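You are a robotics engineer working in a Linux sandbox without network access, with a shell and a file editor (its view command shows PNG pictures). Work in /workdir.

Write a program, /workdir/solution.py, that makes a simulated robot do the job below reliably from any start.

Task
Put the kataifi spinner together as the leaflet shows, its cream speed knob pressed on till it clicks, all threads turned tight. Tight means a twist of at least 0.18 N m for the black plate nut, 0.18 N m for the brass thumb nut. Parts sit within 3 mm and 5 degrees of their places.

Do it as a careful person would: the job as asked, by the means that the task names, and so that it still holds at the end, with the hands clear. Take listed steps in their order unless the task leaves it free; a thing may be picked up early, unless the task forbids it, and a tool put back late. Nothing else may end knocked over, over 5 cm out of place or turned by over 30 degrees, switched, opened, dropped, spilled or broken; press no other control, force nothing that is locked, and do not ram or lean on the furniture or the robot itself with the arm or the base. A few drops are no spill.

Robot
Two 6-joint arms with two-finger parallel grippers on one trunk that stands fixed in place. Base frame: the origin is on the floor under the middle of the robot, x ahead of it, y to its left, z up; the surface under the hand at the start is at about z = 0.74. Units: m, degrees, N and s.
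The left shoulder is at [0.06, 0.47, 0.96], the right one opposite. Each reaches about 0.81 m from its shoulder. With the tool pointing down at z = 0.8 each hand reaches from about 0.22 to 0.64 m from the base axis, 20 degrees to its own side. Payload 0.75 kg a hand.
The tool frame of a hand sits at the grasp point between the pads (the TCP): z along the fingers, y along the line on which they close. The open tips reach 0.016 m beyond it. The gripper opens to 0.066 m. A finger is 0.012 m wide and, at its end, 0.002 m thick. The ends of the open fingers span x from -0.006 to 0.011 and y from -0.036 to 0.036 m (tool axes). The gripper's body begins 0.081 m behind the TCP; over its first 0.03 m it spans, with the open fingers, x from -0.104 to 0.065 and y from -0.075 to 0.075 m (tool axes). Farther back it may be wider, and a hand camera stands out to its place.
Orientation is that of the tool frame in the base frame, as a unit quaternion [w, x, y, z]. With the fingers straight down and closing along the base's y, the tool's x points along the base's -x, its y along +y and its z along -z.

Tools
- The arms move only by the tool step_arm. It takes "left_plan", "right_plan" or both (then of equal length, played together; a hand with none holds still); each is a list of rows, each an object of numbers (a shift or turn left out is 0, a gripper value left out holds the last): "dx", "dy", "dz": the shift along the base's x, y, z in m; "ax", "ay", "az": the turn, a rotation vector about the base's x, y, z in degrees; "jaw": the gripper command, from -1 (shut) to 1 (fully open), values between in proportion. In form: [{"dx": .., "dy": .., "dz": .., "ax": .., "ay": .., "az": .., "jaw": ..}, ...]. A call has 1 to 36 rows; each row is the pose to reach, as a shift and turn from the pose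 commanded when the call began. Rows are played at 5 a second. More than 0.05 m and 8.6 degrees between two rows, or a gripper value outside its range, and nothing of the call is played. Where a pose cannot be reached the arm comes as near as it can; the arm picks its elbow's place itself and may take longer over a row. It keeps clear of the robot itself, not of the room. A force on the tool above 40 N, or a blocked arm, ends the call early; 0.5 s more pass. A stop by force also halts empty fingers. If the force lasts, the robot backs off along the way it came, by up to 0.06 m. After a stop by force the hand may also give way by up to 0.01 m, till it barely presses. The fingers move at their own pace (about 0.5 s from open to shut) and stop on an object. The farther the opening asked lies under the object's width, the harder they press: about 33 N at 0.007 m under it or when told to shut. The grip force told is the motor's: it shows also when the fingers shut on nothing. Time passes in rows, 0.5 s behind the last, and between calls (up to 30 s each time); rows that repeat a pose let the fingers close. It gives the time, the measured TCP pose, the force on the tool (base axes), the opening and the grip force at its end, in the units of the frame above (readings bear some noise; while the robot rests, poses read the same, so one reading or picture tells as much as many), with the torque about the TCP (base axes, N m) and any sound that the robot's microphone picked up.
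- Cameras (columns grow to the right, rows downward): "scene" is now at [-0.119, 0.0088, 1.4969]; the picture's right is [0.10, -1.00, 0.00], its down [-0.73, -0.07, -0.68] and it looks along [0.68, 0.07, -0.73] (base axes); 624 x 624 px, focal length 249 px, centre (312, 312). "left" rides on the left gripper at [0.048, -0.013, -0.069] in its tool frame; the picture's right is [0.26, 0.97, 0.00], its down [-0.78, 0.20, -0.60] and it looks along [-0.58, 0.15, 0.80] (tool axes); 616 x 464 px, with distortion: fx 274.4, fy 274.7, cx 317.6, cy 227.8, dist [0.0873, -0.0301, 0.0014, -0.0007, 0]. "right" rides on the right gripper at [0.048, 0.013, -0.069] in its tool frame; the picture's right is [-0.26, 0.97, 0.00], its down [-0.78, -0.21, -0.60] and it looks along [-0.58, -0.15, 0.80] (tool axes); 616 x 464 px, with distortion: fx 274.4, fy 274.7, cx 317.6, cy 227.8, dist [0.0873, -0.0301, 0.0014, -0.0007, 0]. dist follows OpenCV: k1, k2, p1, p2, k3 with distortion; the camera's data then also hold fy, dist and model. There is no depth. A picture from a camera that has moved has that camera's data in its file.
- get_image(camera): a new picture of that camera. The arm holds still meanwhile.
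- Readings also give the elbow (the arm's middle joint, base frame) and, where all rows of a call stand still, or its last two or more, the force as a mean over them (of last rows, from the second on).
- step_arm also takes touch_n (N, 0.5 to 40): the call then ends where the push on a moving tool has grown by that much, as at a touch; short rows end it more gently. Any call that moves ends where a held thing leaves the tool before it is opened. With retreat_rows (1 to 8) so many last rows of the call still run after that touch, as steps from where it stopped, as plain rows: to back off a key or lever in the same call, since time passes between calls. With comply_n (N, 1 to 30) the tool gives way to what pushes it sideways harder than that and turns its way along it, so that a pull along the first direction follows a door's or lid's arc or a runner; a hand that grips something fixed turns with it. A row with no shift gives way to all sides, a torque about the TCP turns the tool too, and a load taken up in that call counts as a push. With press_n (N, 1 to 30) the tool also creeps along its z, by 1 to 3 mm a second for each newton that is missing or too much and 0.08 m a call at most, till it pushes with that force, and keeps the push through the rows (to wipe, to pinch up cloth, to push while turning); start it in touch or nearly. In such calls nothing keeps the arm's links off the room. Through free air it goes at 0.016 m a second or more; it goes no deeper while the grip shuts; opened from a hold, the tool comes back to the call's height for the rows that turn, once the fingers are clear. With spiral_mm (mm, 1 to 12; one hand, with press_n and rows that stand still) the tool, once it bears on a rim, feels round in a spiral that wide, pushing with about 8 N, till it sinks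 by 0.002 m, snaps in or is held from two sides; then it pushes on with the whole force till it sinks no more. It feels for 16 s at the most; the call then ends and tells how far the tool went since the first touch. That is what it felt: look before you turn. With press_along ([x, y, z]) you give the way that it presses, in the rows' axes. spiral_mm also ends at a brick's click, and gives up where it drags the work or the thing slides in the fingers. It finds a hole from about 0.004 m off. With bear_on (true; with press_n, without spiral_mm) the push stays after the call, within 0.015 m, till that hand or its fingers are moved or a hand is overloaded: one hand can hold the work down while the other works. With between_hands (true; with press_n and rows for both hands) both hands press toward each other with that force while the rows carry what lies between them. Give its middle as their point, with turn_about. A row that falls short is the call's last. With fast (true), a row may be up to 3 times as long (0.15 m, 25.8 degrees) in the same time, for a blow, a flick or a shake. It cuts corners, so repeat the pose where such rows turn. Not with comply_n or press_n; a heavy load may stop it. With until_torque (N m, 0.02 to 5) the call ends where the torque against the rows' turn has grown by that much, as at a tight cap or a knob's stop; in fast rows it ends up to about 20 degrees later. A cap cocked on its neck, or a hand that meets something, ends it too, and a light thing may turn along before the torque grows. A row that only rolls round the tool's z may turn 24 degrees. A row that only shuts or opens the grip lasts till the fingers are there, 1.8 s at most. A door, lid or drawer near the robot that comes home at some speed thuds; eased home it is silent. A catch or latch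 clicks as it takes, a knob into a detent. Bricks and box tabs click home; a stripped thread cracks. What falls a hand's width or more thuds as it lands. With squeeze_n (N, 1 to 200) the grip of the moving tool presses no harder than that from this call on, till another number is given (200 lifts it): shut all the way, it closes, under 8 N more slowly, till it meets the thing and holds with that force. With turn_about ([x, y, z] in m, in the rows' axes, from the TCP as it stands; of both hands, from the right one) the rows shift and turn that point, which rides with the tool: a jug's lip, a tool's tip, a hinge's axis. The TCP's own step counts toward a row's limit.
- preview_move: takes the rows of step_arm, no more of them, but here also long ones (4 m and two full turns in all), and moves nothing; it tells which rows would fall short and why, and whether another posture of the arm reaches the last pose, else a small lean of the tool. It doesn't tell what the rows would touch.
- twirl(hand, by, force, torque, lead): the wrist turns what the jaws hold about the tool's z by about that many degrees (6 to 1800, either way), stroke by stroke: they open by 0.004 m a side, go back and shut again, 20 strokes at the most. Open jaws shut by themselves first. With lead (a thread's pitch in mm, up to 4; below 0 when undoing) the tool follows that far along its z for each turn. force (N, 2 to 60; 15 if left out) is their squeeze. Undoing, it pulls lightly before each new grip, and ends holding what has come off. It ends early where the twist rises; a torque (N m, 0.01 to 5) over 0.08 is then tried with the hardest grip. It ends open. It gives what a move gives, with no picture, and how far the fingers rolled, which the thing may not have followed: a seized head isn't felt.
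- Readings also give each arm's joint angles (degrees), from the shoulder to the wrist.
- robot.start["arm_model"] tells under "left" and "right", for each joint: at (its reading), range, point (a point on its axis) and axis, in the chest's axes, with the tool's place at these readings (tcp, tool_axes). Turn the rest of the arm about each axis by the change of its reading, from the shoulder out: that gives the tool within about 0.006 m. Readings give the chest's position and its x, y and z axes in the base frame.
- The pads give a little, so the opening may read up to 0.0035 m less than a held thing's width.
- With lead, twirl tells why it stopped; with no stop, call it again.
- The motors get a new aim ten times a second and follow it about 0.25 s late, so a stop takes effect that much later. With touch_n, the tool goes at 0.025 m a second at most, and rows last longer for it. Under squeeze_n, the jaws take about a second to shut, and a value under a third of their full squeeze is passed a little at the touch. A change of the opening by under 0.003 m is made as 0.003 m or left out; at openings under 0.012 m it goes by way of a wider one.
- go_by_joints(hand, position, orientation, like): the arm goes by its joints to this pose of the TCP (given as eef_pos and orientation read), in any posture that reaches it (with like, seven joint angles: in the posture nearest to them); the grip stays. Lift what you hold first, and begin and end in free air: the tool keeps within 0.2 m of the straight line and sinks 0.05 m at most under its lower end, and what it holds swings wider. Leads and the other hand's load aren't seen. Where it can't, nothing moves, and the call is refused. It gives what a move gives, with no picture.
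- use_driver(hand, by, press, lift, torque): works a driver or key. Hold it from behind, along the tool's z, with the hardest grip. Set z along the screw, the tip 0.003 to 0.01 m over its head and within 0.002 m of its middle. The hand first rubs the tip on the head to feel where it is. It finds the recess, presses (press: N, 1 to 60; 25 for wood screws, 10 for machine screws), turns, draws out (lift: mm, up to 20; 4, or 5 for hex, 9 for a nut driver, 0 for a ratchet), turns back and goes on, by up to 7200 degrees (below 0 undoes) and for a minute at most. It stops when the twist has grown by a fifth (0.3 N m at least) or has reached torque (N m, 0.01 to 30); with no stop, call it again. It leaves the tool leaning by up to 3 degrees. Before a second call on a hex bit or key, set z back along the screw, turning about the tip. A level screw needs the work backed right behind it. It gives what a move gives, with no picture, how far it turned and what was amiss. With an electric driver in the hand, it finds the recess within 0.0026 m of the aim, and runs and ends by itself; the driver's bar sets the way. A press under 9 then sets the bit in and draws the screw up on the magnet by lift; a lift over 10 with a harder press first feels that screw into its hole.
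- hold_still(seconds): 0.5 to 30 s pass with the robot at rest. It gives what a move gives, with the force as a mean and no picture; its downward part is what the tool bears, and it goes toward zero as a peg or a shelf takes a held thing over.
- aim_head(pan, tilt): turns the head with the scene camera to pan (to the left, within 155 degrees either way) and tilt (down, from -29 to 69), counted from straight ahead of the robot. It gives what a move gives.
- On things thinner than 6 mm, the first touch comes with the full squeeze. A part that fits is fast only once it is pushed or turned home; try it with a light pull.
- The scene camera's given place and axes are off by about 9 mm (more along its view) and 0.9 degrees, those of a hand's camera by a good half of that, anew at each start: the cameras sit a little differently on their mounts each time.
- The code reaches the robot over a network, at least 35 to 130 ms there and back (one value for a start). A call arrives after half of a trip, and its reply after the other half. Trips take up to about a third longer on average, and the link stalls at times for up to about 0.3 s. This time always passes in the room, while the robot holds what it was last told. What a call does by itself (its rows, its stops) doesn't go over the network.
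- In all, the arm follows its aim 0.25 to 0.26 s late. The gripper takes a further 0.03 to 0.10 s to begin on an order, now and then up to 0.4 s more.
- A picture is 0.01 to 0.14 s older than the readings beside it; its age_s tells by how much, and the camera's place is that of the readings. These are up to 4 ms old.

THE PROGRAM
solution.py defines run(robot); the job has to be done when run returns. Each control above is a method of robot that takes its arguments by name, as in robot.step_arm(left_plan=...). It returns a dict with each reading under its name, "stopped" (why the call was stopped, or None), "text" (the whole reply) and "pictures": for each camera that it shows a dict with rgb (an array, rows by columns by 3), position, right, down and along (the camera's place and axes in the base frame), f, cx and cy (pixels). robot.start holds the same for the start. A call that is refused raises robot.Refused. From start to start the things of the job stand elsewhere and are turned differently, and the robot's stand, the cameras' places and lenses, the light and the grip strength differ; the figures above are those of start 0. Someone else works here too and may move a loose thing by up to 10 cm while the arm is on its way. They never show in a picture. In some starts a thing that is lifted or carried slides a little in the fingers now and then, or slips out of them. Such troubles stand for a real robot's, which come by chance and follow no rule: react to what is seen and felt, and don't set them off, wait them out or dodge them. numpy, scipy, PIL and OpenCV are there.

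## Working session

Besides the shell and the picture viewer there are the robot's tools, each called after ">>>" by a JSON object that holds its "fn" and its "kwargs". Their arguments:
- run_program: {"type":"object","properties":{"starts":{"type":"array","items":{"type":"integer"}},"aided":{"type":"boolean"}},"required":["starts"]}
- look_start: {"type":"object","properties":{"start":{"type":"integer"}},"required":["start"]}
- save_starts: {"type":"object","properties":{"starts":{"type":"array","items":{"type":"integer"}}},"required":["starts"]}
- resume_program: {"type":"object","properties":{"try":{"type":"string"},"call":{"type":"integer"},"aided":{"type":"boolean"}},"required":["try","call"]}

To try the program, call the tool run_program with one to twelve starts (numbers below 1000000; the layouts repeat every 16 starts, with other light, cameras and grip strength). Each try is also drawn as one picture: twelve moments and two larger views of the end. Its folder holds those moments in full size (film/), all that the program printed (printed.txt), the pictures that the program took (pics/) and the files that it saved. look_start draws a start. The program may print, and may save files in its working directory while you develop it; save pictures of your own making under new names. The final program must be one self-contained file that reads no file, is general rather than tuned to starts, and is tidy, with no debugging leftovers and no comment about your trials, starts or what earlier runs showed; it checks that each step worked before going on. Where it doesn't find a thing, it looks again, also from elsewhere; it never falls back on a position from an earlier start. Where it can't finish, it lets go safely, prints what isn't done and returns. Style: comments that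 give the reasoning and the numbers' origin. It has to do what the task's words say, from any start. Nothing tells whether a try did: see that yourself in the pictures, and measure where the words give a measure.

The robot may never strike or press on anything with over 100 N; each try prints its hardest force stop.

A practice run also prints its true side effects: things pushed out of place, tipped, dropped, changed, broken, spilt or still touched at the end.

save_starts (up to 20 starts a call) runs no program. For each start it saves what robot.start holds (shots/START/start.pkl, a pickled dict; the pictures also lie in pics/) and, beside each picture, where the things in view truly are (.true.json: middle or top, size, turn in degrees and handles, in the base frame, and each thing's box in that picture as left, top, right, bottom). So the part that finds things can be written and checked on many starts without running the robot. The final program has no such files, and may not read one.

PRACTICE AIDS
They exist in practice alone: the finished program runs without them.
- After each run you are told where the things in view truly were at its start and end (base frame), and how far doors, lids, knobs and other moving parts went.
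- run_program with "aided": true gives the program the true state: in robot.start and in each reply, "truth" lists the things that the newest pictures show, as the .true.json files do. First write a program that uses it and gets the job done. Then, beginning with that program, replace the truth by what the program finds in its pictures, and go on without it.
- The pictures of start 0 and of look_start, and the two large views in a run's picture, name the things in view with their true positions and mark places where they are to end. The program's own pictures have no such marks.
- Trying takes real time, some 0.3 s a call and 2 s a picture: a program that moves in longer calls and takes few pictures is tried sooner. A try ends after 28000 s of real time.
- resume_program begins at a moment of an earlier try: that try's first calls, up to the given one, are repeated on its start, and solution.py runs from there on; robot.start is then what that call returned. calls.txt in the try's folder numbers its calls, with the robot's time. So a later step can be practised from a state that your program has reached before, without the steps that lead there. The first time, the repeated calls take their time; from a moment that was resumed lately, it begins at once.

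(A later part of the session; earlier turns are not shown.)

>>> {"fn": "run_program", "kwargs": {"starts": [112,113,114,115,117,118,119,123,124,126,127,143]}}

```text
start 112: the program ran to its end; ended at 2141 s after 1283 calls; force stops 0; side effects: none; picture: runs/034_start112/film.png
truly, at the start (base frame, m): spinner base middle [0.529, 0.078, 0.815], turned -91.0 degrees; black drive hub middle [0.455, 0.285, 0.747], turned -165.0 degrees; copper hot plate middle [0.605, 0.478, 0.751], turned -58.0 degrees; spacer sleeve middle [0.371, 0.412, 0.771], turned 9.0 degrees; spacer sleeve middle [0.315, 0.268, 0.771], turned -144.0 degrees; brass nozzle middle [0.378, 0.272, 0.745], turned -7.0 degrees; brass nozzle middle [0.292, 0.445, 0.746], turned -168.0 degrees; brass nozzle middle [0.38, 0.174, 0.746], turned -171.0 degrees; brass nozzle middle [0.403, 0.348, 0.746], turned -87.0 degrees; brass nozzle middle [0.381, 0.112, 0.746], turned 23.0 degrees; brass nozzle middle [0.287, 0.08, 0.746], turned -125.0 degrees; nozzle bar middle [0.476, -0.137, 0.745], turned -4.0 degrees; white batter hopper middle [0.496, -0.22, 0.768], turned 2.0 degrees; hopper lid middle [0.49, -0.295, 0.754], turned 0.0 degrees; black plate nut middle [0.388, 0.524, 0.749], turned -156.0 degrees; brass thumb nut middle [0.412, -0.373, 0.752], turned -113.0 degrees
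truly, at the end (base frame, m): spinner base middle [0.529, 0.078, 0.815], turned -91.0 degrees; copper hot plate middle [0.529, 0.078, 0.815], turned -89.0 degrees; spacer sleeve middle [0.526, -0.063, 0.821], turned -139.0 degrees; spacer sleeve middle [0.532, 0.217, 0.821], turned -68.0 degrees; nozzle bar middle [0.53, 0.078, 0.857], turned 89.0 degrees; white batter hopper middle [0.529, 0.077, 0.89], turned 88.0 degrees; hopper lid middle [0.53, 0.078, 0.926], turned 88.0 degrees; black plate nut middle [0.529, 0.078, 0.835], turned -124.0 degrees; brass thumb nut middle [0.525, -0.062, 0.888], turned -10.0 degrees; brass thumb nut middle [0.532, 0.218, 0.888], turned -127.0 degrees; cream speed knob middle [0.454, -0.045, 0.802], turned 18.0 degrees; baklava middle [0.432, -0.53, 0.759], turned -86.0 degrees; oblong sweet dish middle [0.47, -0.53, 0.745], turned -90.0 degrees; honey cookie middle [0.508, -0.53, 0.759], turned -93.0 degrees
Done: the spinner is put together.
cpu 110 pictures 172

start 113: the program ran to its end; ended at 2185 s after 1318 calls; force stops 0; side effects: none; picture: runs/034_start113/film.png
truly, at the start (base frame, m): spinner base middle [0.511, 0.095, 0.815], turned -88.0 degrees; black drive hub middle [0.469, 0.396, 0.747], turned 49.0 degrees; copper hot plate middle [0.652, 0.469, 0.751], turned -19.0 degrees; spacer sleeve middle [0.462, 0.568, 0.771], turned 96.0 degrees; spacer sleeve middle [0.396, 0.382, 0.771], turned 42.0 degrees; brass nozzle middle [0.353, 0.224, 0.745], turned 75.0 degrees; brass nozzle middle [0.318, 0.364, 0.746], turned 18.0 degrees; brass nozzle middle [0.285, -0.06, 0.746], turned 70.0 degrees; brass nozzle middle [0.378, -0.016, 0.746], turned -38.0 degrees; brass nozzle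 middle [0.38, 0.302, 0.745], turned -39.0 degrees; brass nozzle middle [0.305, 0.286, 0.746], turned 67.0 degrees; nozzle bar middle [0.444, -0.134, 0.745], turned -2.0 degrees; white batter hopper middle [0.576, -0.213, 0.768], turned -1.0 degrees; hopper lid middle [0.539, -0.348, 0.754], turned -175.0 degrees; black plate nut middle [0.337, 0.434, 0.749], turned 152.0 degrees; brass thumb nut middle [0.336, -0.204, 0.752], turned -68.0 degrees
truly, at the end (base frame, m): spinner base middle [0.51, 0.095, 0.815], turned -88.0 degrees; copper hot plate middle [0.511, 0.095, 0.815], turned -90.0 degrees; spacer sleeve middle [0.505, 0.235, 0.821], turned 74.0 degrees; spacer sleeve middle [0.514, -0.045, 0.821], turned -49.0 degrees; nozzle bar middle [0.51, 0.094, 0.857], turned 92.0 degrees; white batter hopper middle [0.51, 0.096, 0.89], turned 92.0 degrees; hopper lid middle [0.51, 0.096, 0.926], turned -88.0 degrees; black plate nut middle [0.51, 0.095, 0.835], turned -133.0 degrees; brass thumb nut middle [0.506, 0.235, 0.888], turned 105.0 degrees; brass thumb nut middle [0.515, -0.045, 0.888], turned 66.0 degrees; cream speed knob middle [0.442, -0.032, 0.802], turned -156.0 degrees; baklava middle [0.432, -0.53, 0.759], turned -86.0 degrees; oblong sweet dish middle [0.47, -0.53, 0.745], turned -90.0 degrees; honey cookie middle [0.508, -0.53, 0.759], turned -93.0 degrees
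Done: the spinner is put together.
cpu 118 pictures 171

start 114: the program ran to its end; ended at 2282 s after 1310 calls; force stops 0; side effects: none; picture: runs/034_start114/film.png
truly, at the start (base frame, m): spinner base middle [0.505, 0.1, 0.815], turned -90.0 degrees; black drive hub middle [0.349, 0.382, 0.747], turned 36.0 degrees; copper hot plate middle [0.576, 0.459, 0.751], turned -83.0 degrees; spacer sleeve middle [0.359, 0.543, 0.771], turned 164.0 degrees; spacer sleeve middle [0.394, 0.457, 0.771], turned -107.0 degrees; brass nozzle middle [0.363, 0.293, 0.745], turned 146.0 degrees; brass nozzle middle [0.437, 0.31, 0.746], turned -106.0 degrees; brass nozzle middle [0.318, -0.225, 0.746], turned 127.0 degrees; brass nozzle middle [0.324, -0.04, 0.746], turned 127.0 degrees; brass nozzle middle [0.293, 0.166, 0.745], turned 1.0 degrees; brass nozzle middle [0.275, 0.05, 0.745], turned -98.0 degrees; nozzle bar middle [0.49, -0.121, 0.745], turned 2.0 degrees; white batter hopper middle [0.54, -0.204, 0.768], turned 0.0 degrees; hopper lid middle [0.522, -0.289, 0.754], turned -4.0 degrees; black plate nut middle [0.378, 0.604, 0.749], turned -128.0 degrees; brass thumb nut middle [0.329, -0.399, 0.752], turned 102.0 degrees
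truly, at the end (base frame, m): spinner base middle [0.506, 0.1, 0.815], turned -90.0 degrees; copper hot plate middle [0.506, 0.099, 0.815], turned -90.0 degrees; spacer sleeve middle [0.506, 0.24, 0.821], turned 3.0 degrees; spacer sleeve middle [0.506, -0.041, 0.821], turned -73.0 degrees; nozzle bar middle [0.506, 0.099, 0.857], turned 90.0 degrees; white batter hopper middle [0.506, 0.1, 0.89], turned 90.0 degrees; hopper lid middle [0.506, 0.101, 0.926], turned 90.0 degrees; black plate nut middle [0.506, 0.1, 0.835], turned -98.0 degrees; brass thumb nut middle [0.505, 0.24, 0.888], turned 63.0 degrees; brass thumb nut middle [0.506, -0.04, 0.888], turned -172.0 degrees; cream speed knob middle [0.434, -0.025, 0.802], turned -103.0 degrees; baklava middle [0.432, -0.53, 0.759], turned -86.0 degrees; oblong sweet dish middle [0.47, -0.53, 0.745], turned -90.0 degrees; honey cookie middle [0.508, -0.53, 0.759], turned -93.0 degrees
Done: the spinner is put together.
cpu 123 pictures 177

start 115: the program ran to its end; ended at 1985 s after 1134 calls; force stops 0; side effects: none; picture: runs/034_start115/film.png
truly, at the start (base frame, m): spinner base middle [0.527, -0.105, 0.815], turned -87.0 degrees; black drive hub middle [0.322, 0.102, 0.747], turned -71.0 degrees; copper hot plate middle [0.531, 0.205, 0.751], turned -86.0 degrees; spacer sleeve middle [0.345, 0.333, 0.771], turned 178.0 degrees; spacer sleeve middle [0.304, 0.355, 0.771], turned -99.0 degrees; brass nozzle middle [0.351, 0.239, 0.745], turned -3.0 degrees; brass nozzle middle [0.3, -0.04, 0.746], turned 6.0 degrees; brass nozzle middle [0.301, 0.045, 0.746], turned 126.0 degrees; brass nozzle middle [0.286, -0.141, 0.745], turned -95.0 degrees; brass nozzle middle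 [0.298, -0.331, 0.745], turned -71.0 degrees; brass nozzle middle [0.311, -0.244, 0.746], turned -73.0 degrees; nozzle bar middle [0.495, -0.325, 0.745], turned 0.0 degrees; white batter hopper middle [0.613, -0.391, 0.768], turned 1.0 degrees; hopper lid middle [0.631, -0.563, 0.754], turned -37.0 degrees; black plate nut middle [0.299, 0.174, 0.749], turned 100.0 degrees; brass thumb nut middle [0.349, -0.61, 0.752], turned -86.0 degrees
truly, at the end (base frame, m): spinner base middle [0.527, -0.105, 0.815], turned -87.0 degrees; copper hot plate middle [0.527, -0.105, 0.815], turned -177.0 degrees; spacer sleeve middle [0.534, -0.246, 0.821], turned 16.0 degrees; spacer sleeve middle [0.52, 0.034, 0.821], turned -48.0 degrees; brass nozzle middle [0.351, 0.239, 0.745], turned -3.0 degrees; brass nozzle middle [0.3, -0.04, 0.746], turned 6.0 degrees; brass nozzle middle [0.301, 0.045, 0.746], turned 126.0 degrees; brass nozzle middle [0.286, -0.141, 0.745], turned -95.0 degrees; brass nozzle middle [0.298, -0.331, 0.745], turned -71.0 degrees; brass nozzle middle [0.311, -0.244, 0.746], turned -73.0 degrees; nozzle bar middle [0.508, -0.228, 0.808], turned -115.0 degrees; white batter hopper middle [0.613, -0.391, 0.768], turned 1.0 degrees; hopper lid middle [0.631, -0.563, 0.754], turned -37.0 degrees; black plate nut middle [0.527, -0.105, 0.835], turned 13.0 degrees; brass thumb nut middle [0.349, -0.61, 0.752], turned -86.0 degrees; brass thumb nut middle [0.351, -0.44, 0.752], turned 171.0 degrees
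Not done: bar, nozzle, hopper, thumb nut, lid, knob (cannot find the bar).
cpu 242 pictures 284

start 117: the program ran to its end; ended at 2562 s after 1476 calls; force stops 0; side effects: none; picture: runs/034_start117/film.png
truly, at the start (base frame, m): spinner base middle [0.48, -0.021, 0.815], turned 86.0 degrees; black drive hub middle [0.296, 0.182, 0.747], turned -111.0 degrees; copper hot plate middle [0.553, 0.318, 0.751], turned 56.0 degrees; spacer sleeve middle [0.304, 0.363, 0.771], turned -85.0 degrees; spacer sleeve middle [0.374, 0.309, 0.771], turned -141.0 degrees; brass nozzle middle [0.335, -0.126, 0.745], turned -165.0 degrees; brass nozzle middle [0.318, -0.175, 0.746], turned 86.0 degrees; brass nozzle middle [0.259, 0.113, 0.746], turned 131.0 degrees; brass nozzle middle [0.364, -0.009, 0.745], turned 175.0 degrees; brass nozzle middle [0.334, 0.025, 0.745], turned 133.0 degrees; brass nozzle middle [0.249, -0.002, 0.746], turned 176.0 degrees; nozzle bar middle [0.445, -0.275, 0.745], turned 0.0 degrees; white batter hopper middle [0.464, -0.34, 0.768], turned 2.0 degrees; hopper lid middle [0.48, -0.479, 0.754], turned 171.0 degrees; black plate nut middle [0.262, 0.293, 0.749], turned -60.0 degrees; brass thumb nut middle [0.315, -0.437, 0.752], turned -124.0 degrees
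truly, at the end (base frame, m): spinner base middle [0.48, -0.021, 0.815], turned 86.0 degrees; copper hot plate middle [0.48, -0.021, 0.815], turned -2.0 degrees; spacer sleeve middle [0.489, 0.118, 0.821], turned 25.0 degrees; spacer sleeve middle [0.47, -0.161, 0.821], turned -113.0 degrees; brass nozzle middle [0.49, 0.051, 0.867], turned 83.0 degrees; nozzle bar middle [0.48, -0.021, 0.857], turned 86.0 degrees; white batter hopper middle [0.499, -0.38, 0.768], turned -6.0 degrees; hopper lid middle [0.48, -0.479, 0.754], turned 171.0 degrees; black plate nut middle [0.48, -0.021, 0.835], turned 100.0 degrees; brass thumb nut middle [0.315, -0.437, 0.752], turned -124.0 degrees; brass thumb nut middle [0.27, -0.362, 0.752], turned 70.0 degrees; cream speed knob middle [0.3, -0.225, 0.75], turned -180.0 degrees; baklava middle [0.382, -0.68, 0.759], turned -86.0 degrees; oblong sweet dish middle [0.42, -0.68, 0.745], turned -90.0 degrees; honey cookie middle [0.458, -0.68, 0.759], turned -93.0 degrees; baked kataifi shrimp middle [0.428, 0.758, 0.758], turned -94.0 degrees
Not done: nozzle, hopper, thumb nut, lid, knob (found no way to move the nozzle).
cpu 375 pictures 329

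start 118: the program ran to its end; ended at 2163 s after 1305 calls; force stops 0; side effects: none; picture: runs/034_start118/film.png
truly, at the start (base frame, m): spinner base middle [0.52, -0.14, 0.815], turned -94.0 degrees; black drive hub middle [0.568, 0.075, 0.747], turned 114.0 degrees; copper hot plate middle [0.602, 0.24, 0.751], turned -91.0 degrees; spacer sleeve middle [0.451, 0.219, 0.771], turned 132.0 degrees; spacer sleeve middle [0.452, 0.083, 0.771], turned -32.0 degrees; brass nozzle middle [0.389, 0.175, 0.745], turned -159.0 degrees; brass nozzle middle [0.447, 0.151, 0.746], turned -26.0 degrees; brass nozzle middle [0.282, -0.092, 0.746], turned 50.0 degrees; brass nozzle middle [0.37, -0.212, 0.745], turned 171.0 degrees; brass nozzle middle [0.306, -0.311, 0.745], turned -163.0 degrees; brass nozzle middle [0.329, 0.026, 0.746], turned -99.0 degrees; nozzle bar middle [0.495, -0.375, 0.745], turned 0.0 degrees; white batter hopper middle [0.506, -0.454, 0.768], turned -2.0 degrees; hopper lid middle [0.556, -0.603, 0.754], turned -44.0 degrees; black plate nut middle [0.388, 0.272, 0.749], turned -33.0 degrees; brass thumb nut middle [0.352, -0.579, 0.752], turned 9.0 degrees
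truly, at the end (base frame, m): spinner base middle [0.52, -0.14, 0.815], turned -94.0 degrees; copper hot plate middle [0.521, -0.14, 0.815], turned -4.0 degrees; spacer sleeve middle [0.531, 0.0, 0.821], turned -158.0 degrees; spacer sleeve middle [0.51, -0.279, 0.821], turned 4.0 degrees; brass nozzle middle [0.528, -0.054, 0.852], turned 47.0 degrees; nozzle bar middle [0.52, -0.14, 0.857], turned 86.0 degrees; white batter hopper middle [0.52, -0.141, 0.89], turned 86.0 degrees; hopper lid middle [0.52, -0.141, 0.926], turned 85.0 degrees; brass thumb nut middle [0.51, -0.28, 0.888], turned -145.0 degrees; brass thumb nut middle [0.531, -0.001, 0.888], turned -84.0 degrees; cream speed knob middle [0.439, -0.259, 0.802], turned 157.0 degrees; baked kataifi shrimp middle [0.478, 0.658, 0.758], turned -94.0 degrees; baked kataifi shrimp middle [0.534, 0.658, 0.758], turned -87.0 degrees; baked kataifi shrimp middle [0.476, 0.754, 0.758], turned -85.0 degrees; baklava middle [0.432, -0.78, 0.759], turned -86.0 degrees; aluminium oven tray middle [0.535, 0.705, 0.746], turned -90.0 degrees
Done: the spinner is put together.
cpu 141 pictures 168

start 119: the program ran to its end; ended at 2493 s after 1433 calls; force stops 0; side effects: none; picture: runs/034_start119/film.png
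truly, at the start (base frame, m): spinner base middle [0.51, -0.124, 0.815], turned -90.0 degrees; black drive hub middle [0.372, 0.126, 0.747], turned -56.0 degrees; copper hot plate middle [0.566, 0.262, 0.751], turned -70.0 degrees; spacer sleeve middle [0.374, 0.312, 0.771], turned -118.0 degrees; spacer sleeve middle [0.378, 0.402, 0.771], turned -127.0 degrees; brass nozzle middle [0.393, 0.045, 0.746], turned 129.0 degrees; brass nozzle middle [0.295, 0.155, 0.746], turned 83.0 degrees; brass nozzle middle [0.293, 0.084, 0.746], turned -123.0 degrees; brass nozzle middle [0.374, -0.187, 0.746], turned 174.0 degrees; brass nozzle middle [0.284, -0.021, 0.745], turned 104.0 degrees; brass nozzle middle [0.32, -0.403, 0.746], turned 116.0 degrees; nozzle bar middle [0.495, -0.325, 0.745], turned 0.0 degrees; white batter hopper middle [0.519, -0.392, 0.768], turned 1.0 degrees; hopper lid middle [0.564, -0.551, 0.754], turned 83.0 degrees; black plate nut middle [0.337, 0.217, 0.749], turned -100.0 degrees; brass thumb nut middle [0.479, -0.478, 0.752], turned -36.0 degrees
truly, at the end (base frame, m): spinner base middle [0.51, -0.124, 0.815], turned -90.0 degrees; copper hot plate middle [0.51, -0.123, 0.815], turned 0.0 degrees; spacer sleeve middle [0.51, 0.016, 0.821], turned -47.0 degrees; spacer sleeve middle [0.51, -0.263, 0.821], turned 54.0 degrees; nozzle bar middle [0.51, -0.123, 0.857], turned 90.0 degrees; white batter hopper middle [0.51, -0.124, 0.89], turned 90.0 degrees; hopper lid middle [0.511, -0.125, 0.926], turned -90.0 degrees; black plate nut middle [0.51, -0.124, 0.835], turned 143.0 degrees; brass thumb nut middle [0.509, 0.016, 0.888], turned -139.0 degrees; brass thumb nut middle [0.51, -0.264, 0.888], turned 10.0 degrees; cream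 speed knob middle [0.438, -0.249, 0.802], turned -41.0 degrees; baklava middle [0.432, -0.73, 0.759], turned -86.0 degrees; baked kataifi shrimp middle [0.478, 0.708, 0.758], turned -94.0 degrees; oblong sweet dish middle [0.47, -0.73, 0.745], turned -90.0 degrees; honey cookie middle [0.508, -0.73, 0.759], turned -93.0 degrees; baked kataifi shrimp middle [0.534, 0.708, 0.758], turned -87.0 degrees
Done: the spinner is put together.
cpu 230 pictures 203

start 123: the program ran to its end; ended at 2228 s after 1253 calls; force stops 0; side effects: none; picture: runs/034_start123/film.png
truly, at the start (base frame, m): spinner base middle [0.528, -0.111, 0.815], turned -92.0 degrees; black drive hub middle [0.337, 0.098, 0.747], turned -133.0 degrees; copper hot plate middle [0.588, 0.275, 0.751], turned -131.0 degrees; spacer sleeve middle [0.3, 0.375, 0.771], turned 117.0 degrees; spacer sleeve middle [0.351, 0.202, 0.771], turned -161.0 degrees; brass nozzle middle [0.374, -0.09, 0.746], turned 176.0 degrees; brass nozzle middle [0.282, -0.307, 0.746], turned -34.0 degrees; brass nozzle middle [0.289, -0.169, 0.746], turned 162.0 degrees; brass nozzle middle [0.342, 0.04, 0.745], turned -87.0 degrees; brass nozzle middle [0.379, -0.142, 0.746], turned -4.0 degrees; brass nozzle middle [0.293, -0.359, 0.746], turned 78.0 degrees; nozzle bar middle [0.495, -0.325, 0.745], turned 0.0 degrees; white batter hopper middle [0.51, -0.42, 0.768], turned -1.0 degrees; hopper lid middle [0.489, -0.495, 0.754], turned -2.0 degrees; black plate nut middle [0.395, 0.255, 0.749], turned 88.0 degrees; brass thumb nut middle [0.518, -0.563, 0.752], turned 143.0 degrees
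truly, at the end (base frame, m): spinner base middle [0.528, -0.111, 0.815], turned -92.0 degrees; copper hot plate middle [0.529, -0.111, 0.815], turned -178.0 degrees; spacer sleeve middle [0.524, -0.251, 0.821], turned -71.0 degrees; spacer sleeve middle [0.533, 0.029, 0.821], turned -64.0 degrees; nozzle bar middle [0.529, -0.111, 0.857], turned 88.0 degrees; white batter hopper middle [0.529, -0.112, 0.89], turned 88.0 degrees; hopper lid middle [0.529, -0.111, 0.926], turned -91.0 degrees; brass thumb nut middle [0.524, -0.251, 0.888], turned -40.0 degrees; brass thumb nut middle [0.532, 0.029, 0.888], turned -123.0 degrees; cream speed knob middle [0.453, -0.234, 0.802], turned 143.0 degrees; baklava middle [0.432, -0.73, 0.759], turned -86.0 degrees; baked kataifi shrimp middle [0.478, 0.708, 0.758], turned -94.0 degrees; oblong sweet dish middle [0.47, -0.73, 0.745], turned -90.0 degrees; honey cookie middle [0.508, -0.73, 0.759], turned -93.0 degrees; baked kataifi shrimp middle [0.534, 0.708, 0.758], turned -87.0 degrees; baked kataifi shrimp middle [0.476, 0.804, 0.758], turned -85.0 degrees
Done: the spinner is put together.
cpu 160 pictures 164

start 124: the program ran to its end; ended at 1594 s after 973 calls; force stops 2, the hardest at 40 N; side effects: none; picture: runs/034_start124/film.png
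truly, at the start (base frame, m): spinner base middle [0.529, -0.113, 0.815], turned -94.0 degrees; black drive hub middle [0.383, 0.161, 0.747], turned -147.0 degrees; copper hot plate middle [0.539, 0.196, 0.751], turned -89.0 degrees; spacer sleeve middle [0.557, 0.36, 0.771], turned 54.0 degrees; spacer sleeve middle [0.417, 0.356, 0.771], turned -48.0 degrees; brass nozzle middle [0.295, 0.194, 0.745], turned 94.0 degrees; brass nozzle middle [0.381, -0.025, 0.745], turned 111.0 degrees; brass nozzle middle [0.335, 0.079, 0.746], turned -42.0 degrees; brass nozzle middle [0.372, -0.135, 0.746], turned -180.0 degrees; brass nozzle middle [0.381, -0.218, 0.745], turned -12.0 degrees; brass nozzle middle [0.327, -0.219, 0.768], turned -86.0 degrees; nozzle bar middle [0.488, -0.33, 0.745], turned 0.0 degrees; white batter hopper middle [0.554, -0.424, 0.768], turned -1.0 degrees; hopper lid middle [0.522, -0.515, 0.754], turned -12.0 degrees; black plate nut middle [0.312, 0.239, 0.749], turned -135.0 degrees; brass thumb nut middle [0.373, -0.573, 0.752], turned -58.0 degrees
truly, at the end (base frame, m): spinner base middle [0.529, -0.113, 0.815], turned -94.0 degrees; copper hot plate middle [0.529, -0.113, 0.815], turned 177.0 degrees; spacer sleeve middle [0.538, 0.028, 0.821], turned 87.0 degrees; spacer sleeve middle [0.521, -0.252, 0.821], turned 108.0 degrees; brass nozzle middle [0.295, 0.194, 0.745], turned 94.0 degrees; brass nozzle middle [0.381, -0.025, 0.745], turned 111.0 degrees; brass nozzle middle [0.335, 0.079, 0.746], turned -42.0 degrees; brass nozzle middle [0.372, -0.135, 0.746], turned -180.0 degrees; brass nozzle middle [0.381, -0.218, 0.745], turned -12.0 degrees; nozzle bar middle [0.58, -0.103, 0.832], turned 108.0 degrees; white batter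 hopper middle [0.554, -0.424, 0.768], turned -1.0 degrees; hopper lid middle [0.522, -0.515, 0.754], turned -12.0 degrees; black plate nut middle [0.529, -0.113, 0.835], turned -51.0 degrees; brass thumb nut middle [0.373, -0.573, 0.752], turned -58.0 degrees; brass thumb nut middle [0.472, -0.608, 0.752], turned 95.0 degrees; cream speed knob middle [0.347, -0.426, 0.75], turned -161.0 degrees
Not done: bar, nozzle, hopper, thumb nut, lid, knob (the bar is not where it was).
cpu 142 pictures 201

start 126: the program ran to its end; ended at 2049 s after 1207 calls; force stops 0; side effects: none; picture: runs/034_start126/film.png
truly, at the start (base frame, m): spinner base middle [0.505, 0.05, 0.815], turned -90.0 degrees; black drive hub middle [0.383, 0.297, 0.747], turned -13.0 degrees; copper hot plate middle [0.538, 0.39, 0.751], turned -85.0 degrees; spacer sleeve middle [0.357, 0.406, 0.771], turned -164.0 degrees; spacer sleeve middle [0.344, 0.209, 0.771], turned 161.0 degrees; brass nozzle middle [0.374, -0.106, 0.746], turned 156.0 degrees; brass nozzle middle [0.405, -0.133, 0.746], turned 99.0 degrees; brass nozzle middle [0.29, 0.043, 0.746], turned 10.0 degrees; brass nozzle middle [0.363, 0.146, 0.768], turned 75.0 degrees; brass nozzle middle [0.309, 0.367, 0.745], turned 89.0 degrees; brass nozzle middle [0.366, -0.002, 0.746], turned 179.0 degrees; nozzle bar middle [0.495, -0.175, 0.745], turned 0.0 degrees; white batter hopper middle [0.515, -0.26, 0.768], turned 0.0 degrees; hopper lid middle [0.554, -0.386, 0.754], turned -30.0 degrees; black plate nut middle [0.384, 0.499, 0.749], turned 164.0 degrees; brass thumb nut middle [0.303, -0.105, 0.752], turned -74.0 degrees
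truly, at the end (base frame, m): spinner base middle [0.505, 0.05, 0.815], turned -90.0 degrees; copper hot plate middle [0.506, 0.049, 0.815], turned 180.0 degrees; spacer sleeve middle [0.506, -0.09, 0.821], turned 74.0 degrees; spacer sleeve middle [0.506, 0.19, 0.821], turned -135.0 degrees; brass nozzle middle [0.507, 0.135, 0.852], turned -16.0 degrees; nozzle bar middle [0.506, 0.049, 0.857], turned 90.0 degrees; white batter hopper middle [0.506, 0.051, 0.89], turned 90.0 degrees; hopper lid middle [0.505, 0.052, 0.926], turned 90.0 degrees; black plate nut middle [0.505, 0.05, 0.835], turned -175.0 degrees; brass thumb nut middle [0.505, 0.19, 0.888], turned -128.0 degrees; brass thumb nut middle [0.505, -0.09, 0.888], turned 26.0 degrees; cream speed knob middle [0.433, -0.075, 0.802], turned -35.0 degrees; baklava middle [0.432, -0.58, 0.759], turned -86.0 degrees; oblong sweet dish middle [0.47, -0.58, 0.745], turned -90.0 degrees; honey cookie middle [0.508, -0.58, 0.759], turned -93.0 degrees
Done: the spinner is put together.
cpu 156 pictures 165

start 127: the program ran to its end; ended at 2218 s after 1307 calls; force stops 0; side effects: none; picture: runs/034_start127/film.png
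truly, at the start (base frame, m): spinner base middle [0.532, 0.004, 0.815], turned 91.0 degrees; black drive hub middle [0.39, 0.217, 0.747], turned -31.0 degrees; copper hot plate middle [0.587, 0.388, 0.751], turned 150.0 degrees; spacer sleeve middle [0.446, 0.216, 0.771], turned -1.0 degrees; spacer sleeve middle [0.317, 0.33, 0.771], turned -1.0 degrees; brass nozzle middle [0.384, 0.028, 0.745], turned -5.0 degrees; brass nozzle middle [0.385, -0.043, 0.746], turned 8.0 degrees; brass nozzle middle [0.304, -0.288, 0.746], turned 99.0 degrees; brass nozzle middle [0.38, 0.145, 0.745], turned 112.0 degrees; brass nozzle middle [0.303, 0.18, 0.745], turned -89.0 degrees; brass nozzle middle [0.387, -0.395, 0.746], turned 119.0 degrees; nozzle bar middle [0.481, -0.217, 0.745], turned -1.0 degrees; white batter hopper middle [0.56, -0.3, 0.768], turned 6.0 degrees; hopper lid middle [0.609, -0.446, 0.754], turned -167.0 degrees; black plate nut middle [0.309, 0.236, 0.749], turned -59.0 degrees; brass thumb nut middle [0.382, -0.161, 0.752], turned 70.0 degrees
truly, at the end (base frame, m): spinner base middle [0.532, 0.004, 0.815], turned 91.0 degrees; copper hot plate middle [0.532, 0.004, 0.815], turned -179.0 degrees; spacer sleeve middle [0.536, -0.136, 0.821], turned 128.0 degrees; spacer sleeve middle [0.529, 0.144, 0.821], turned 101.0 degrees; nozzle bar middle [0.533, 0.003, 0.857], turned 91.0 degrees; white batter hopper middle [0.532, 0.005, 0.89], turned 91.0 degrees; hopper lid middle [0.533, 0.006, 0.926], turned -89.0 degrees; black plate nut middle [0.532, 0.004, 0.835], turned -146.0 degrees; brass thumb nut middle [0.529, 0.144, 0.888], turned -168.0 degrees; brass thumb nut middle [0.536, -0.136, 0.888], turned 24.0 degrees; cream speed knob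 middle [0.601, 0.131, 0.802], turned -118.0 degrees; baklava middle [0.432, -0.63, 0.759], turned -86.0 degrees; oblong sweet dish middle [0.47, -0.63, 0.745], turned -90.0 degrees; honey cookie middle [0.508, -0.63, 0.759], turned -93.0 degrees; baked kataifi shrimp middle [0.478, 0.808, 0.758], turned -94.0 degrees
Done: the spinner is put together.
cpu 108 pictures 166

start 143: the program ran to its end; ended at 2476 s after 1455 calls; force stops 0; side effects: none; picture: runs/034_start143/film.png
truly, at the start (base frame, m): spinner base middle [0.532, 0.004, 0.815], turned 91.0 degrees; black drive hub middle [0.39, 0.217, 0.747], turned -31.0 degrees; copper hot plate middle [0.586, 0.388, 0.751], turned 150.0 degrees; spacer sleeve middle [0.446, 0.217, 0.771], turned -1.0 degrees; spacer sleeve middle [0.317, 0.33, 0.771], turned -1.0 degrees; brass nozzle middle [0.384, 0.028, 0.745], turned -5.0 degrees; brass nozzle middle [0.385, -0.042, 0.746], turned 8.0 degrees; brass nozzle middle [0.304, -0.288, 0.746], turned 99.0 degrees; brass nozzle middle [0.38, 0.145, 0.745], turned 112.0 degrees; brass nozzle middle [0.303, 0.18, 0.745], turned -89.0 degrees; brass nozzle middle [0.387, -0.395, 0.746], turned 119.0 degrees; nozzle bar middle [0.481, -0.217, 0.745], turned -1.0 degrees; white batter hopper middle [0.56, -0.3, 0.768], turned 6.0 degrees; hopper lid middle [0.609, -0.446, 0.754], turned -167.0 degrees; black plate nut middle [0.309, 0.237, 0.749], turned -59.0 degrees; brass thumb nut middle [0.382, -0.161, 0.752], turned 70.0 degrees
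truly, at the end (base frame, m): spinner base middle [0.532, 0.004, 0.815], turned 91.0 degrees; copper hot plate middle [0.532, 0.004, 0.815], turned 173.0 degrees; spacer sleeve middle [0.536, -0.136, 0.821], turned 114.0 degrees; spacer sleeve middle [0.53, 0.144, 0.821], turned 101.0 degrees; nozzle bar middle [0.533, 0.003, 0.857], turned 91.0 degrees; white batter hopper middle [0.532, 0.005, 0.89], turned 91.0 degrees; hopper lid middle [0.531, 0.004, 0.929], turned -88.0 degrees; black plate nut middle [0.532, 0.004, 0.835], turned -148.0 degrees; brass thumb nut middle [0.529, 0.144, 0.888], turned -172.0 degrees; brass thumb nut middle [0.536, -0.136, 0.888], turned 6.0 degrees; cream speed knob middle [0.601, 0.131, 0.802], turned -123.0 degrees; baklava middle [0.432, -0.63, 0.759], turned -86.0 degrees; oblong sweet dish middle [0.47, -0.63, 0.745], turned -90.0 degrees; honey cookie middle [0.508, -0.63, 0.759], turned -93.0 degrees; baked kataifi shrimp middle [0.478, 0.808, 0.758], turned -94.0 degrees
Done: the spinner is put together.
cpu 119 pictures 200
```

```bash
cd /workdir; for s in 115 124; do echo "=== $s"; n=$(grep -n "== after sleeve" runs/034_start$s/dbg.txt | tail -1 | cut -d: -f1); tail -n +$n runs/034_start$s/dbg.txt | grep -v "^   base\|wider\|Trying" | cut -c1-150 | head -62; done
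```

```text
=== 115
== after sleeve call 470 t 848.3 view 81
choose bar 2.9 ('right', 'bar', 'direct')
   confirm 81 (1.0, 124, array([-0.1,  0.3,  0.3, -0. ,  0. ,  0. ]))
pick bar right 3.0 lean 15 cam high [  20.   32.  108.  -11.   27. -150.] 56
   confirm 82 (0.94, 94, array([ 0.2, -0.3,  0.6,  0.1, -0.1, -0. ]))
   closed 0.0396 28.0 [-0.6  0.7  0.5 -0.1 -0.1  0.1]
   in hand 83 0.83 59 [-0.   0.1 -0.1  0.1 -0.2 -0.1]
   >> 487 876.9 step_arm stopped in row 9 (right hand): the held thing left the tool; the commanded pose is now the measured one
== trouble call 487 t 876.9 view 84
TROUBLE stopped in row 9 (right hand): the held thing left the tool; the commanded pose is now the measured one 
   SLIPPED bar 0.0 [ 0.51 -0.21  0.97]
search ['bar'] [ 0.37 -0.35] [ 0.65 -0.07] 8
search ['bar'] [ 0.25 -0.69] [0.73 0.47] 4
   hunch bar 0.36 [ 0.53 -0.2   0.82]
   EXAMINE bar [104, 105] (0.33, 71, 'tilt', 88, array([105.62, -13.62, 123.86])) 
   hunch bar 0.34 [0.25 0.07 0.77]
   EXAMINE bar [106, 107] (0.39, 111, 'tilt', 87, array([-162.39, -268.58,   46.9 ])) 
   hunch bar 0.54 [ 0.41 -0.69  0.74]
   EXAMINE bar [108, 109] (0.24, 64, 'tilt', 10, array([ 577.48, -144.49,   21.68])) 
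   hunch bar 0.48 [ 0.54 -0.69  0.74]
   EXAMINE bar [110, 111] (0.18, 47, 'tilt', 14, array([584.72, -10.52,  44.3 ])) 
== after bar call 576 t 1026.9 view 112
   SEAT bar 112 0.24 33 [-0.2  0.1 19.5 -0.3 -0.4 -0.1] 
   SEAT bar 114 0.18 22 [-8.2  0.2 16.1  0.4  0.7 -1.3] 
   SEAT bar 115 0.29 41 [-0.1 -0.3 38.1 -1.4  2.   0.1] 
   LOST bar [ 0.53 -0.11  0.86]
search ['bar'] [ 0.25 -0.69] [0.73 0.47] 4
search ['bar'] [ 0.25 -0.69] [0.73 0.47] 8
   hunch bar 0.63 [0.73 0.47 0.74]
   EXAMINE bar [155, 156] (0.45, 122, 'tilt', 54, array([-566.92,  188.91,   34.83])) 
   hunch bar 0.56 [0.26 0.47 0.77]
   EXAMINE bar [157, 158] (0.29, 99, 'tilt', 89, array([-587.38, -246.59,   37.55])) 
   hunch bar 0.53 [ 0.41 -0.69  0.74]
   EXAMINE bar [159, 160] (0.17, 40, 'tilt', 53, array([ 576.6 , -147.65,   59.09])) 
   hunch bar 0.52 [0.59 0.46 0.74]
   EXAMINE bar [161, 162] (0.33, 54, 'tilt', 88, array([-571.  ,   82.54,   50.69])) 
== trouble call 741 t 1316.9 view 163
TROUBLE cannot find the bar 
   SEAT bar 163 0.22 28 [-24.5  -0.1  31.1  -0.2   0.1  -0.5] 
   SEAT bar 165 0.17 20 [-23.8  -0.1   1.6   0.7   0.6   0.9] 
   SEAT bar 166 0.28 46 [-0.5 -0.4 38.4 -0.9  1.9 -0. ] 
   LOST bar [ 0.53 -0.11  0.86]
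search ['bar'] [ 0.25 -0.69] [0.73 0.47] 4
search ['bar'] [ 0.25 -0.69] [0.73 0.47] 8
   hunch bar 0.7 [0.51 0.47 0.77]
   EXAMINE bar [204, 205] (0.42, 161, 'tilt', 87, array([-575.56,  -12.88,   54.59])) 
   hunch bar 0.68 [0.31 0.47 0.77]
   EXAMINE bar [206, 207] (0.26, 71, 'tilt', 88, array([-584.57, -198.51,   55.8 ])) 
   hunch bar 0.66 [0.73 0.47 0.77]
   EXAMINE bar [208, 209] (0.39, 127, 'tilt', 57, array([-572.95,  194.83,   48.45])) 
   hunch bar 0.53 [ 0.41 -0.69  0.74]
   EXAMINE bar [210, 211] (0.21, 46, 'tilt', 37, array([ 571.71, -147.93,   34.  ])) 
== trouble call 898 t 1592.6 view 212
TROUBLE cannot find the bar 
   SEAT bar 212 0.2 29 [-4.  -0.2 26.4  0.5 -1.  -1. ] 
   SEAT bar 214 0.18 24 [-15.8   0.7  27.7  -0.6  -0.8   1.2] 
   SEAT bar 215 0.19 25 [-12.   -0.1  16.1  -0.3  -0.3  -0.4] 
   LOST bar [ 0.53 -0.11  0.86]
search ['bar'] [ 0.25 -0.69] [0.73 0.47] 4
search ['bar'] [ 0.25 -0.69] [0.73 0.47] 8
   hunch bar 0.74 [0.32 0.47 0.77]
   EXAMINE bar [253, 254] (0.4, 146, 'tilt', 88, array([-582.64, -186.38,   53.19])) 
=== 124
== after sleeve call 514 t 878.4 view 80
choose bar 2.5 ('right', 'bar', 'direct')
   confirm 80 (1.0, 160, array([ 0.1, -0.1,  0.5, -0. , -0. ,  0.1]))
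pick bar right 2.5 lean 15 cam high [  20.   33.  108.  -12.   26. -150.] 56
   confirm 81 (0.94, 108, array([-0.3, -0.2,  0.7,  0.1, -0.2, -0.2]))
   closed 0.0396 29.4 [-1.2  0.1  1.3 -0.1 -0.3  0.2]
   in hand 82 0.88 69 [-0.5 -0.  -0.3  0.4  0.2  0.1]
   in hand 83 0.88 69 [-0.   0.1 -0.1  0.2  0.2  0.1]
   BASE MOVED [1.2 1.4 0.  0.  0.  1.2]
== over bar call 548 t 930.2 view 84
      at [ 0.   0.2 34.1 -0.1 -0.1 -0. ] [0.8, 1.7, -0.4]
      at [ 0.5 -0.4 26.4 -0.3 -0.1 -0.3] [2.3, 3.2, 2.3]
   >> 552 946.7 step_arm the right tool went since the first touch: [-0.0026, 0.0003, -0.0029] | stopped in row 6 (right hand): it sank and bears agai
      at [ 1.6  2.4 21.  -0.7 -2.1  0.7] [-13.2, -8.6, -3.4]
      at [ 1.6  1.1 20.1 -0.9 -2.2  0.7] [0.1, -0.6, 5.1]
   >> 554 966.5 step_arm the right tool went since the first touch: [-0.0003, 0.0001, -0.0016]
      at [ 2.4  1.  18.7 -1.8 -4.8  0.4] [10.2, 7.6, 6.2]
   in hand 84 0.74 58 [  0.5   0.   -1.5   0.2 -12.1   0.8]
      at [ 0.6  1.1 20.  -1.3  7.2 -0.6] [10.2, 7.6, 6.2]
   in hand 85 0.74 58 [ 0.   0.  -0.   0.1 -0.1  0.1]
== over bar call 569 t 984.1 view 86
      at [ 0.2 -0.2 37.1 -0.2 -0.  -0. ] [1.9, 1.7, 2.2]
      at [ 0.2 -0.7 29.4 -0.3 -0.1 -0.1] [0.3, 0.5, 1.8]
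   >> 573 1007.9 step_arm the right tool went since the first touch: [-0.0022, -0.0007, -0.0016]
      at [ 1.1  1.2 19.5 -0.4 -2.1  0. ] [-12.0, -4.3, 5.0]
      at [ 1.1  1.2 19.5 -0.3 -2.1  0.1] [-10.1, -3.9, 5.0]
   >> 575 1027.7 step_arm the right tool went since the first touch: [0.001, -0.0002, -0.0005]
      at [ 0.9  0.6 18.7 -0.6 -1.9  4. ] [10.0, 3.5, 7.9]
   in hand 86 0.14 9 [-18.3  -0.2 -17.1  -0.1  -8.7   0.2]
      at [ 0.9  0.6 18.7 -0.6 -1.9  4. ] [10.0, 3.5, 7.9]
== after bar call 579 t 1032.2 view 87
   SEAT bar 87 0.25 38 [-0.1  0.7 19.6 -0.6  4.  -0.9] 
   BASE MOVED [-1.4 -1.   0.   0.   0.  -0.9]
   SEAT bar 89 0.96 130 [ 0.  -0.  20.2 -6.7  7.2  0.4] 
   SEAT bar 90 0.96 107 [ 0.1 -0.1 20.1 -5.5  6.9  0.6] 
   confirm 91 (0.59, 76, array([-0.2,  0.9,  0. ,  0. ,  0.1, -0.6]))
pick bar right 0.4 lean 25 cam low [ 30.  44.  60.  23.  64. -63.] 56
   confirm 92 (0.27, 25, array([ 1.9, -0.6, -0.3,  0. ,  0. , -0. ]))
   farther 0.31 29 [-2.8 -0.3  2.   1.1 -1.4  0.1]
   LOST bar [ 0.53 -0.11  0.88]
== trouble call 600 t 1067.8 view 93
TROUBLE the bar is not where it was 
   SEAT bar 93 1.0 133 [ 0.5 -0.6 22.   4.  -7.8  0.2] 
   SEAT bar 94 0.94 121 [-0.2 -0.3 21.2  5.2 -7.8  0.1] 
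   SEAT bar 95 0.85 112 [-3.   0.6 17.8  2.9 -6.8  0.3] 
== after bar call 611 t 1081.3 view 96
   SEAT bar 96 1.0 133 [ 0.1 -0.4 21.9  4.  -7.9  0.2] 
   SEAT bar 97 0.98 122 [-0.2  0.1 20.3  6.6 -7.4  0.3] 
   SEAT bar 98 0.23 33 [-3.7  0.3 37.6  0.9 -1.1 -1.5] 
   confirm 99 (0.59, 75, array([ 0.1, -0.9, -0.3,  0. , -0.1, -0.5]))
pick bar right 0.6 lean 25 cam low [ 30.  43.  60.  23.  64. -63.] 56
   confirm 100 (0.26, 24, array([ 1.6, -0.1, -0.9,  0. , -0.3, -0.1]))
   farther 0.32 29 [-2.7  0.2  0.9  1.1 -1.7 -0. ]
   LOST bar [ 0.54 -0.11  0.88]
== trouble call 629 t 1109.7 view 101
TROUBLE the bar is not where it was 
   SEAT bar 101 1.0 133 [ 0.4 -0.4 21.8  3.9 -7.8  0.1] 
   SEAT bar 102 0.98 128 [-0.1 -0.5 22.1  3.2 -7.9  0.1] 
   SEAT bar 103 0.41 56 [23.6  0.5 29.   0.2 -2.6 -0.9] 
== after bar call 640 t 1121.6 view 104
   SEAT bar 104 0.96 154 [-0.1 -0.3 20.1  2.7 -7.4  0.1] 
   SEAT bar 105 0.99 162 [-0.1 -0.  20.4  2.4 -7.5  0.2] 
```

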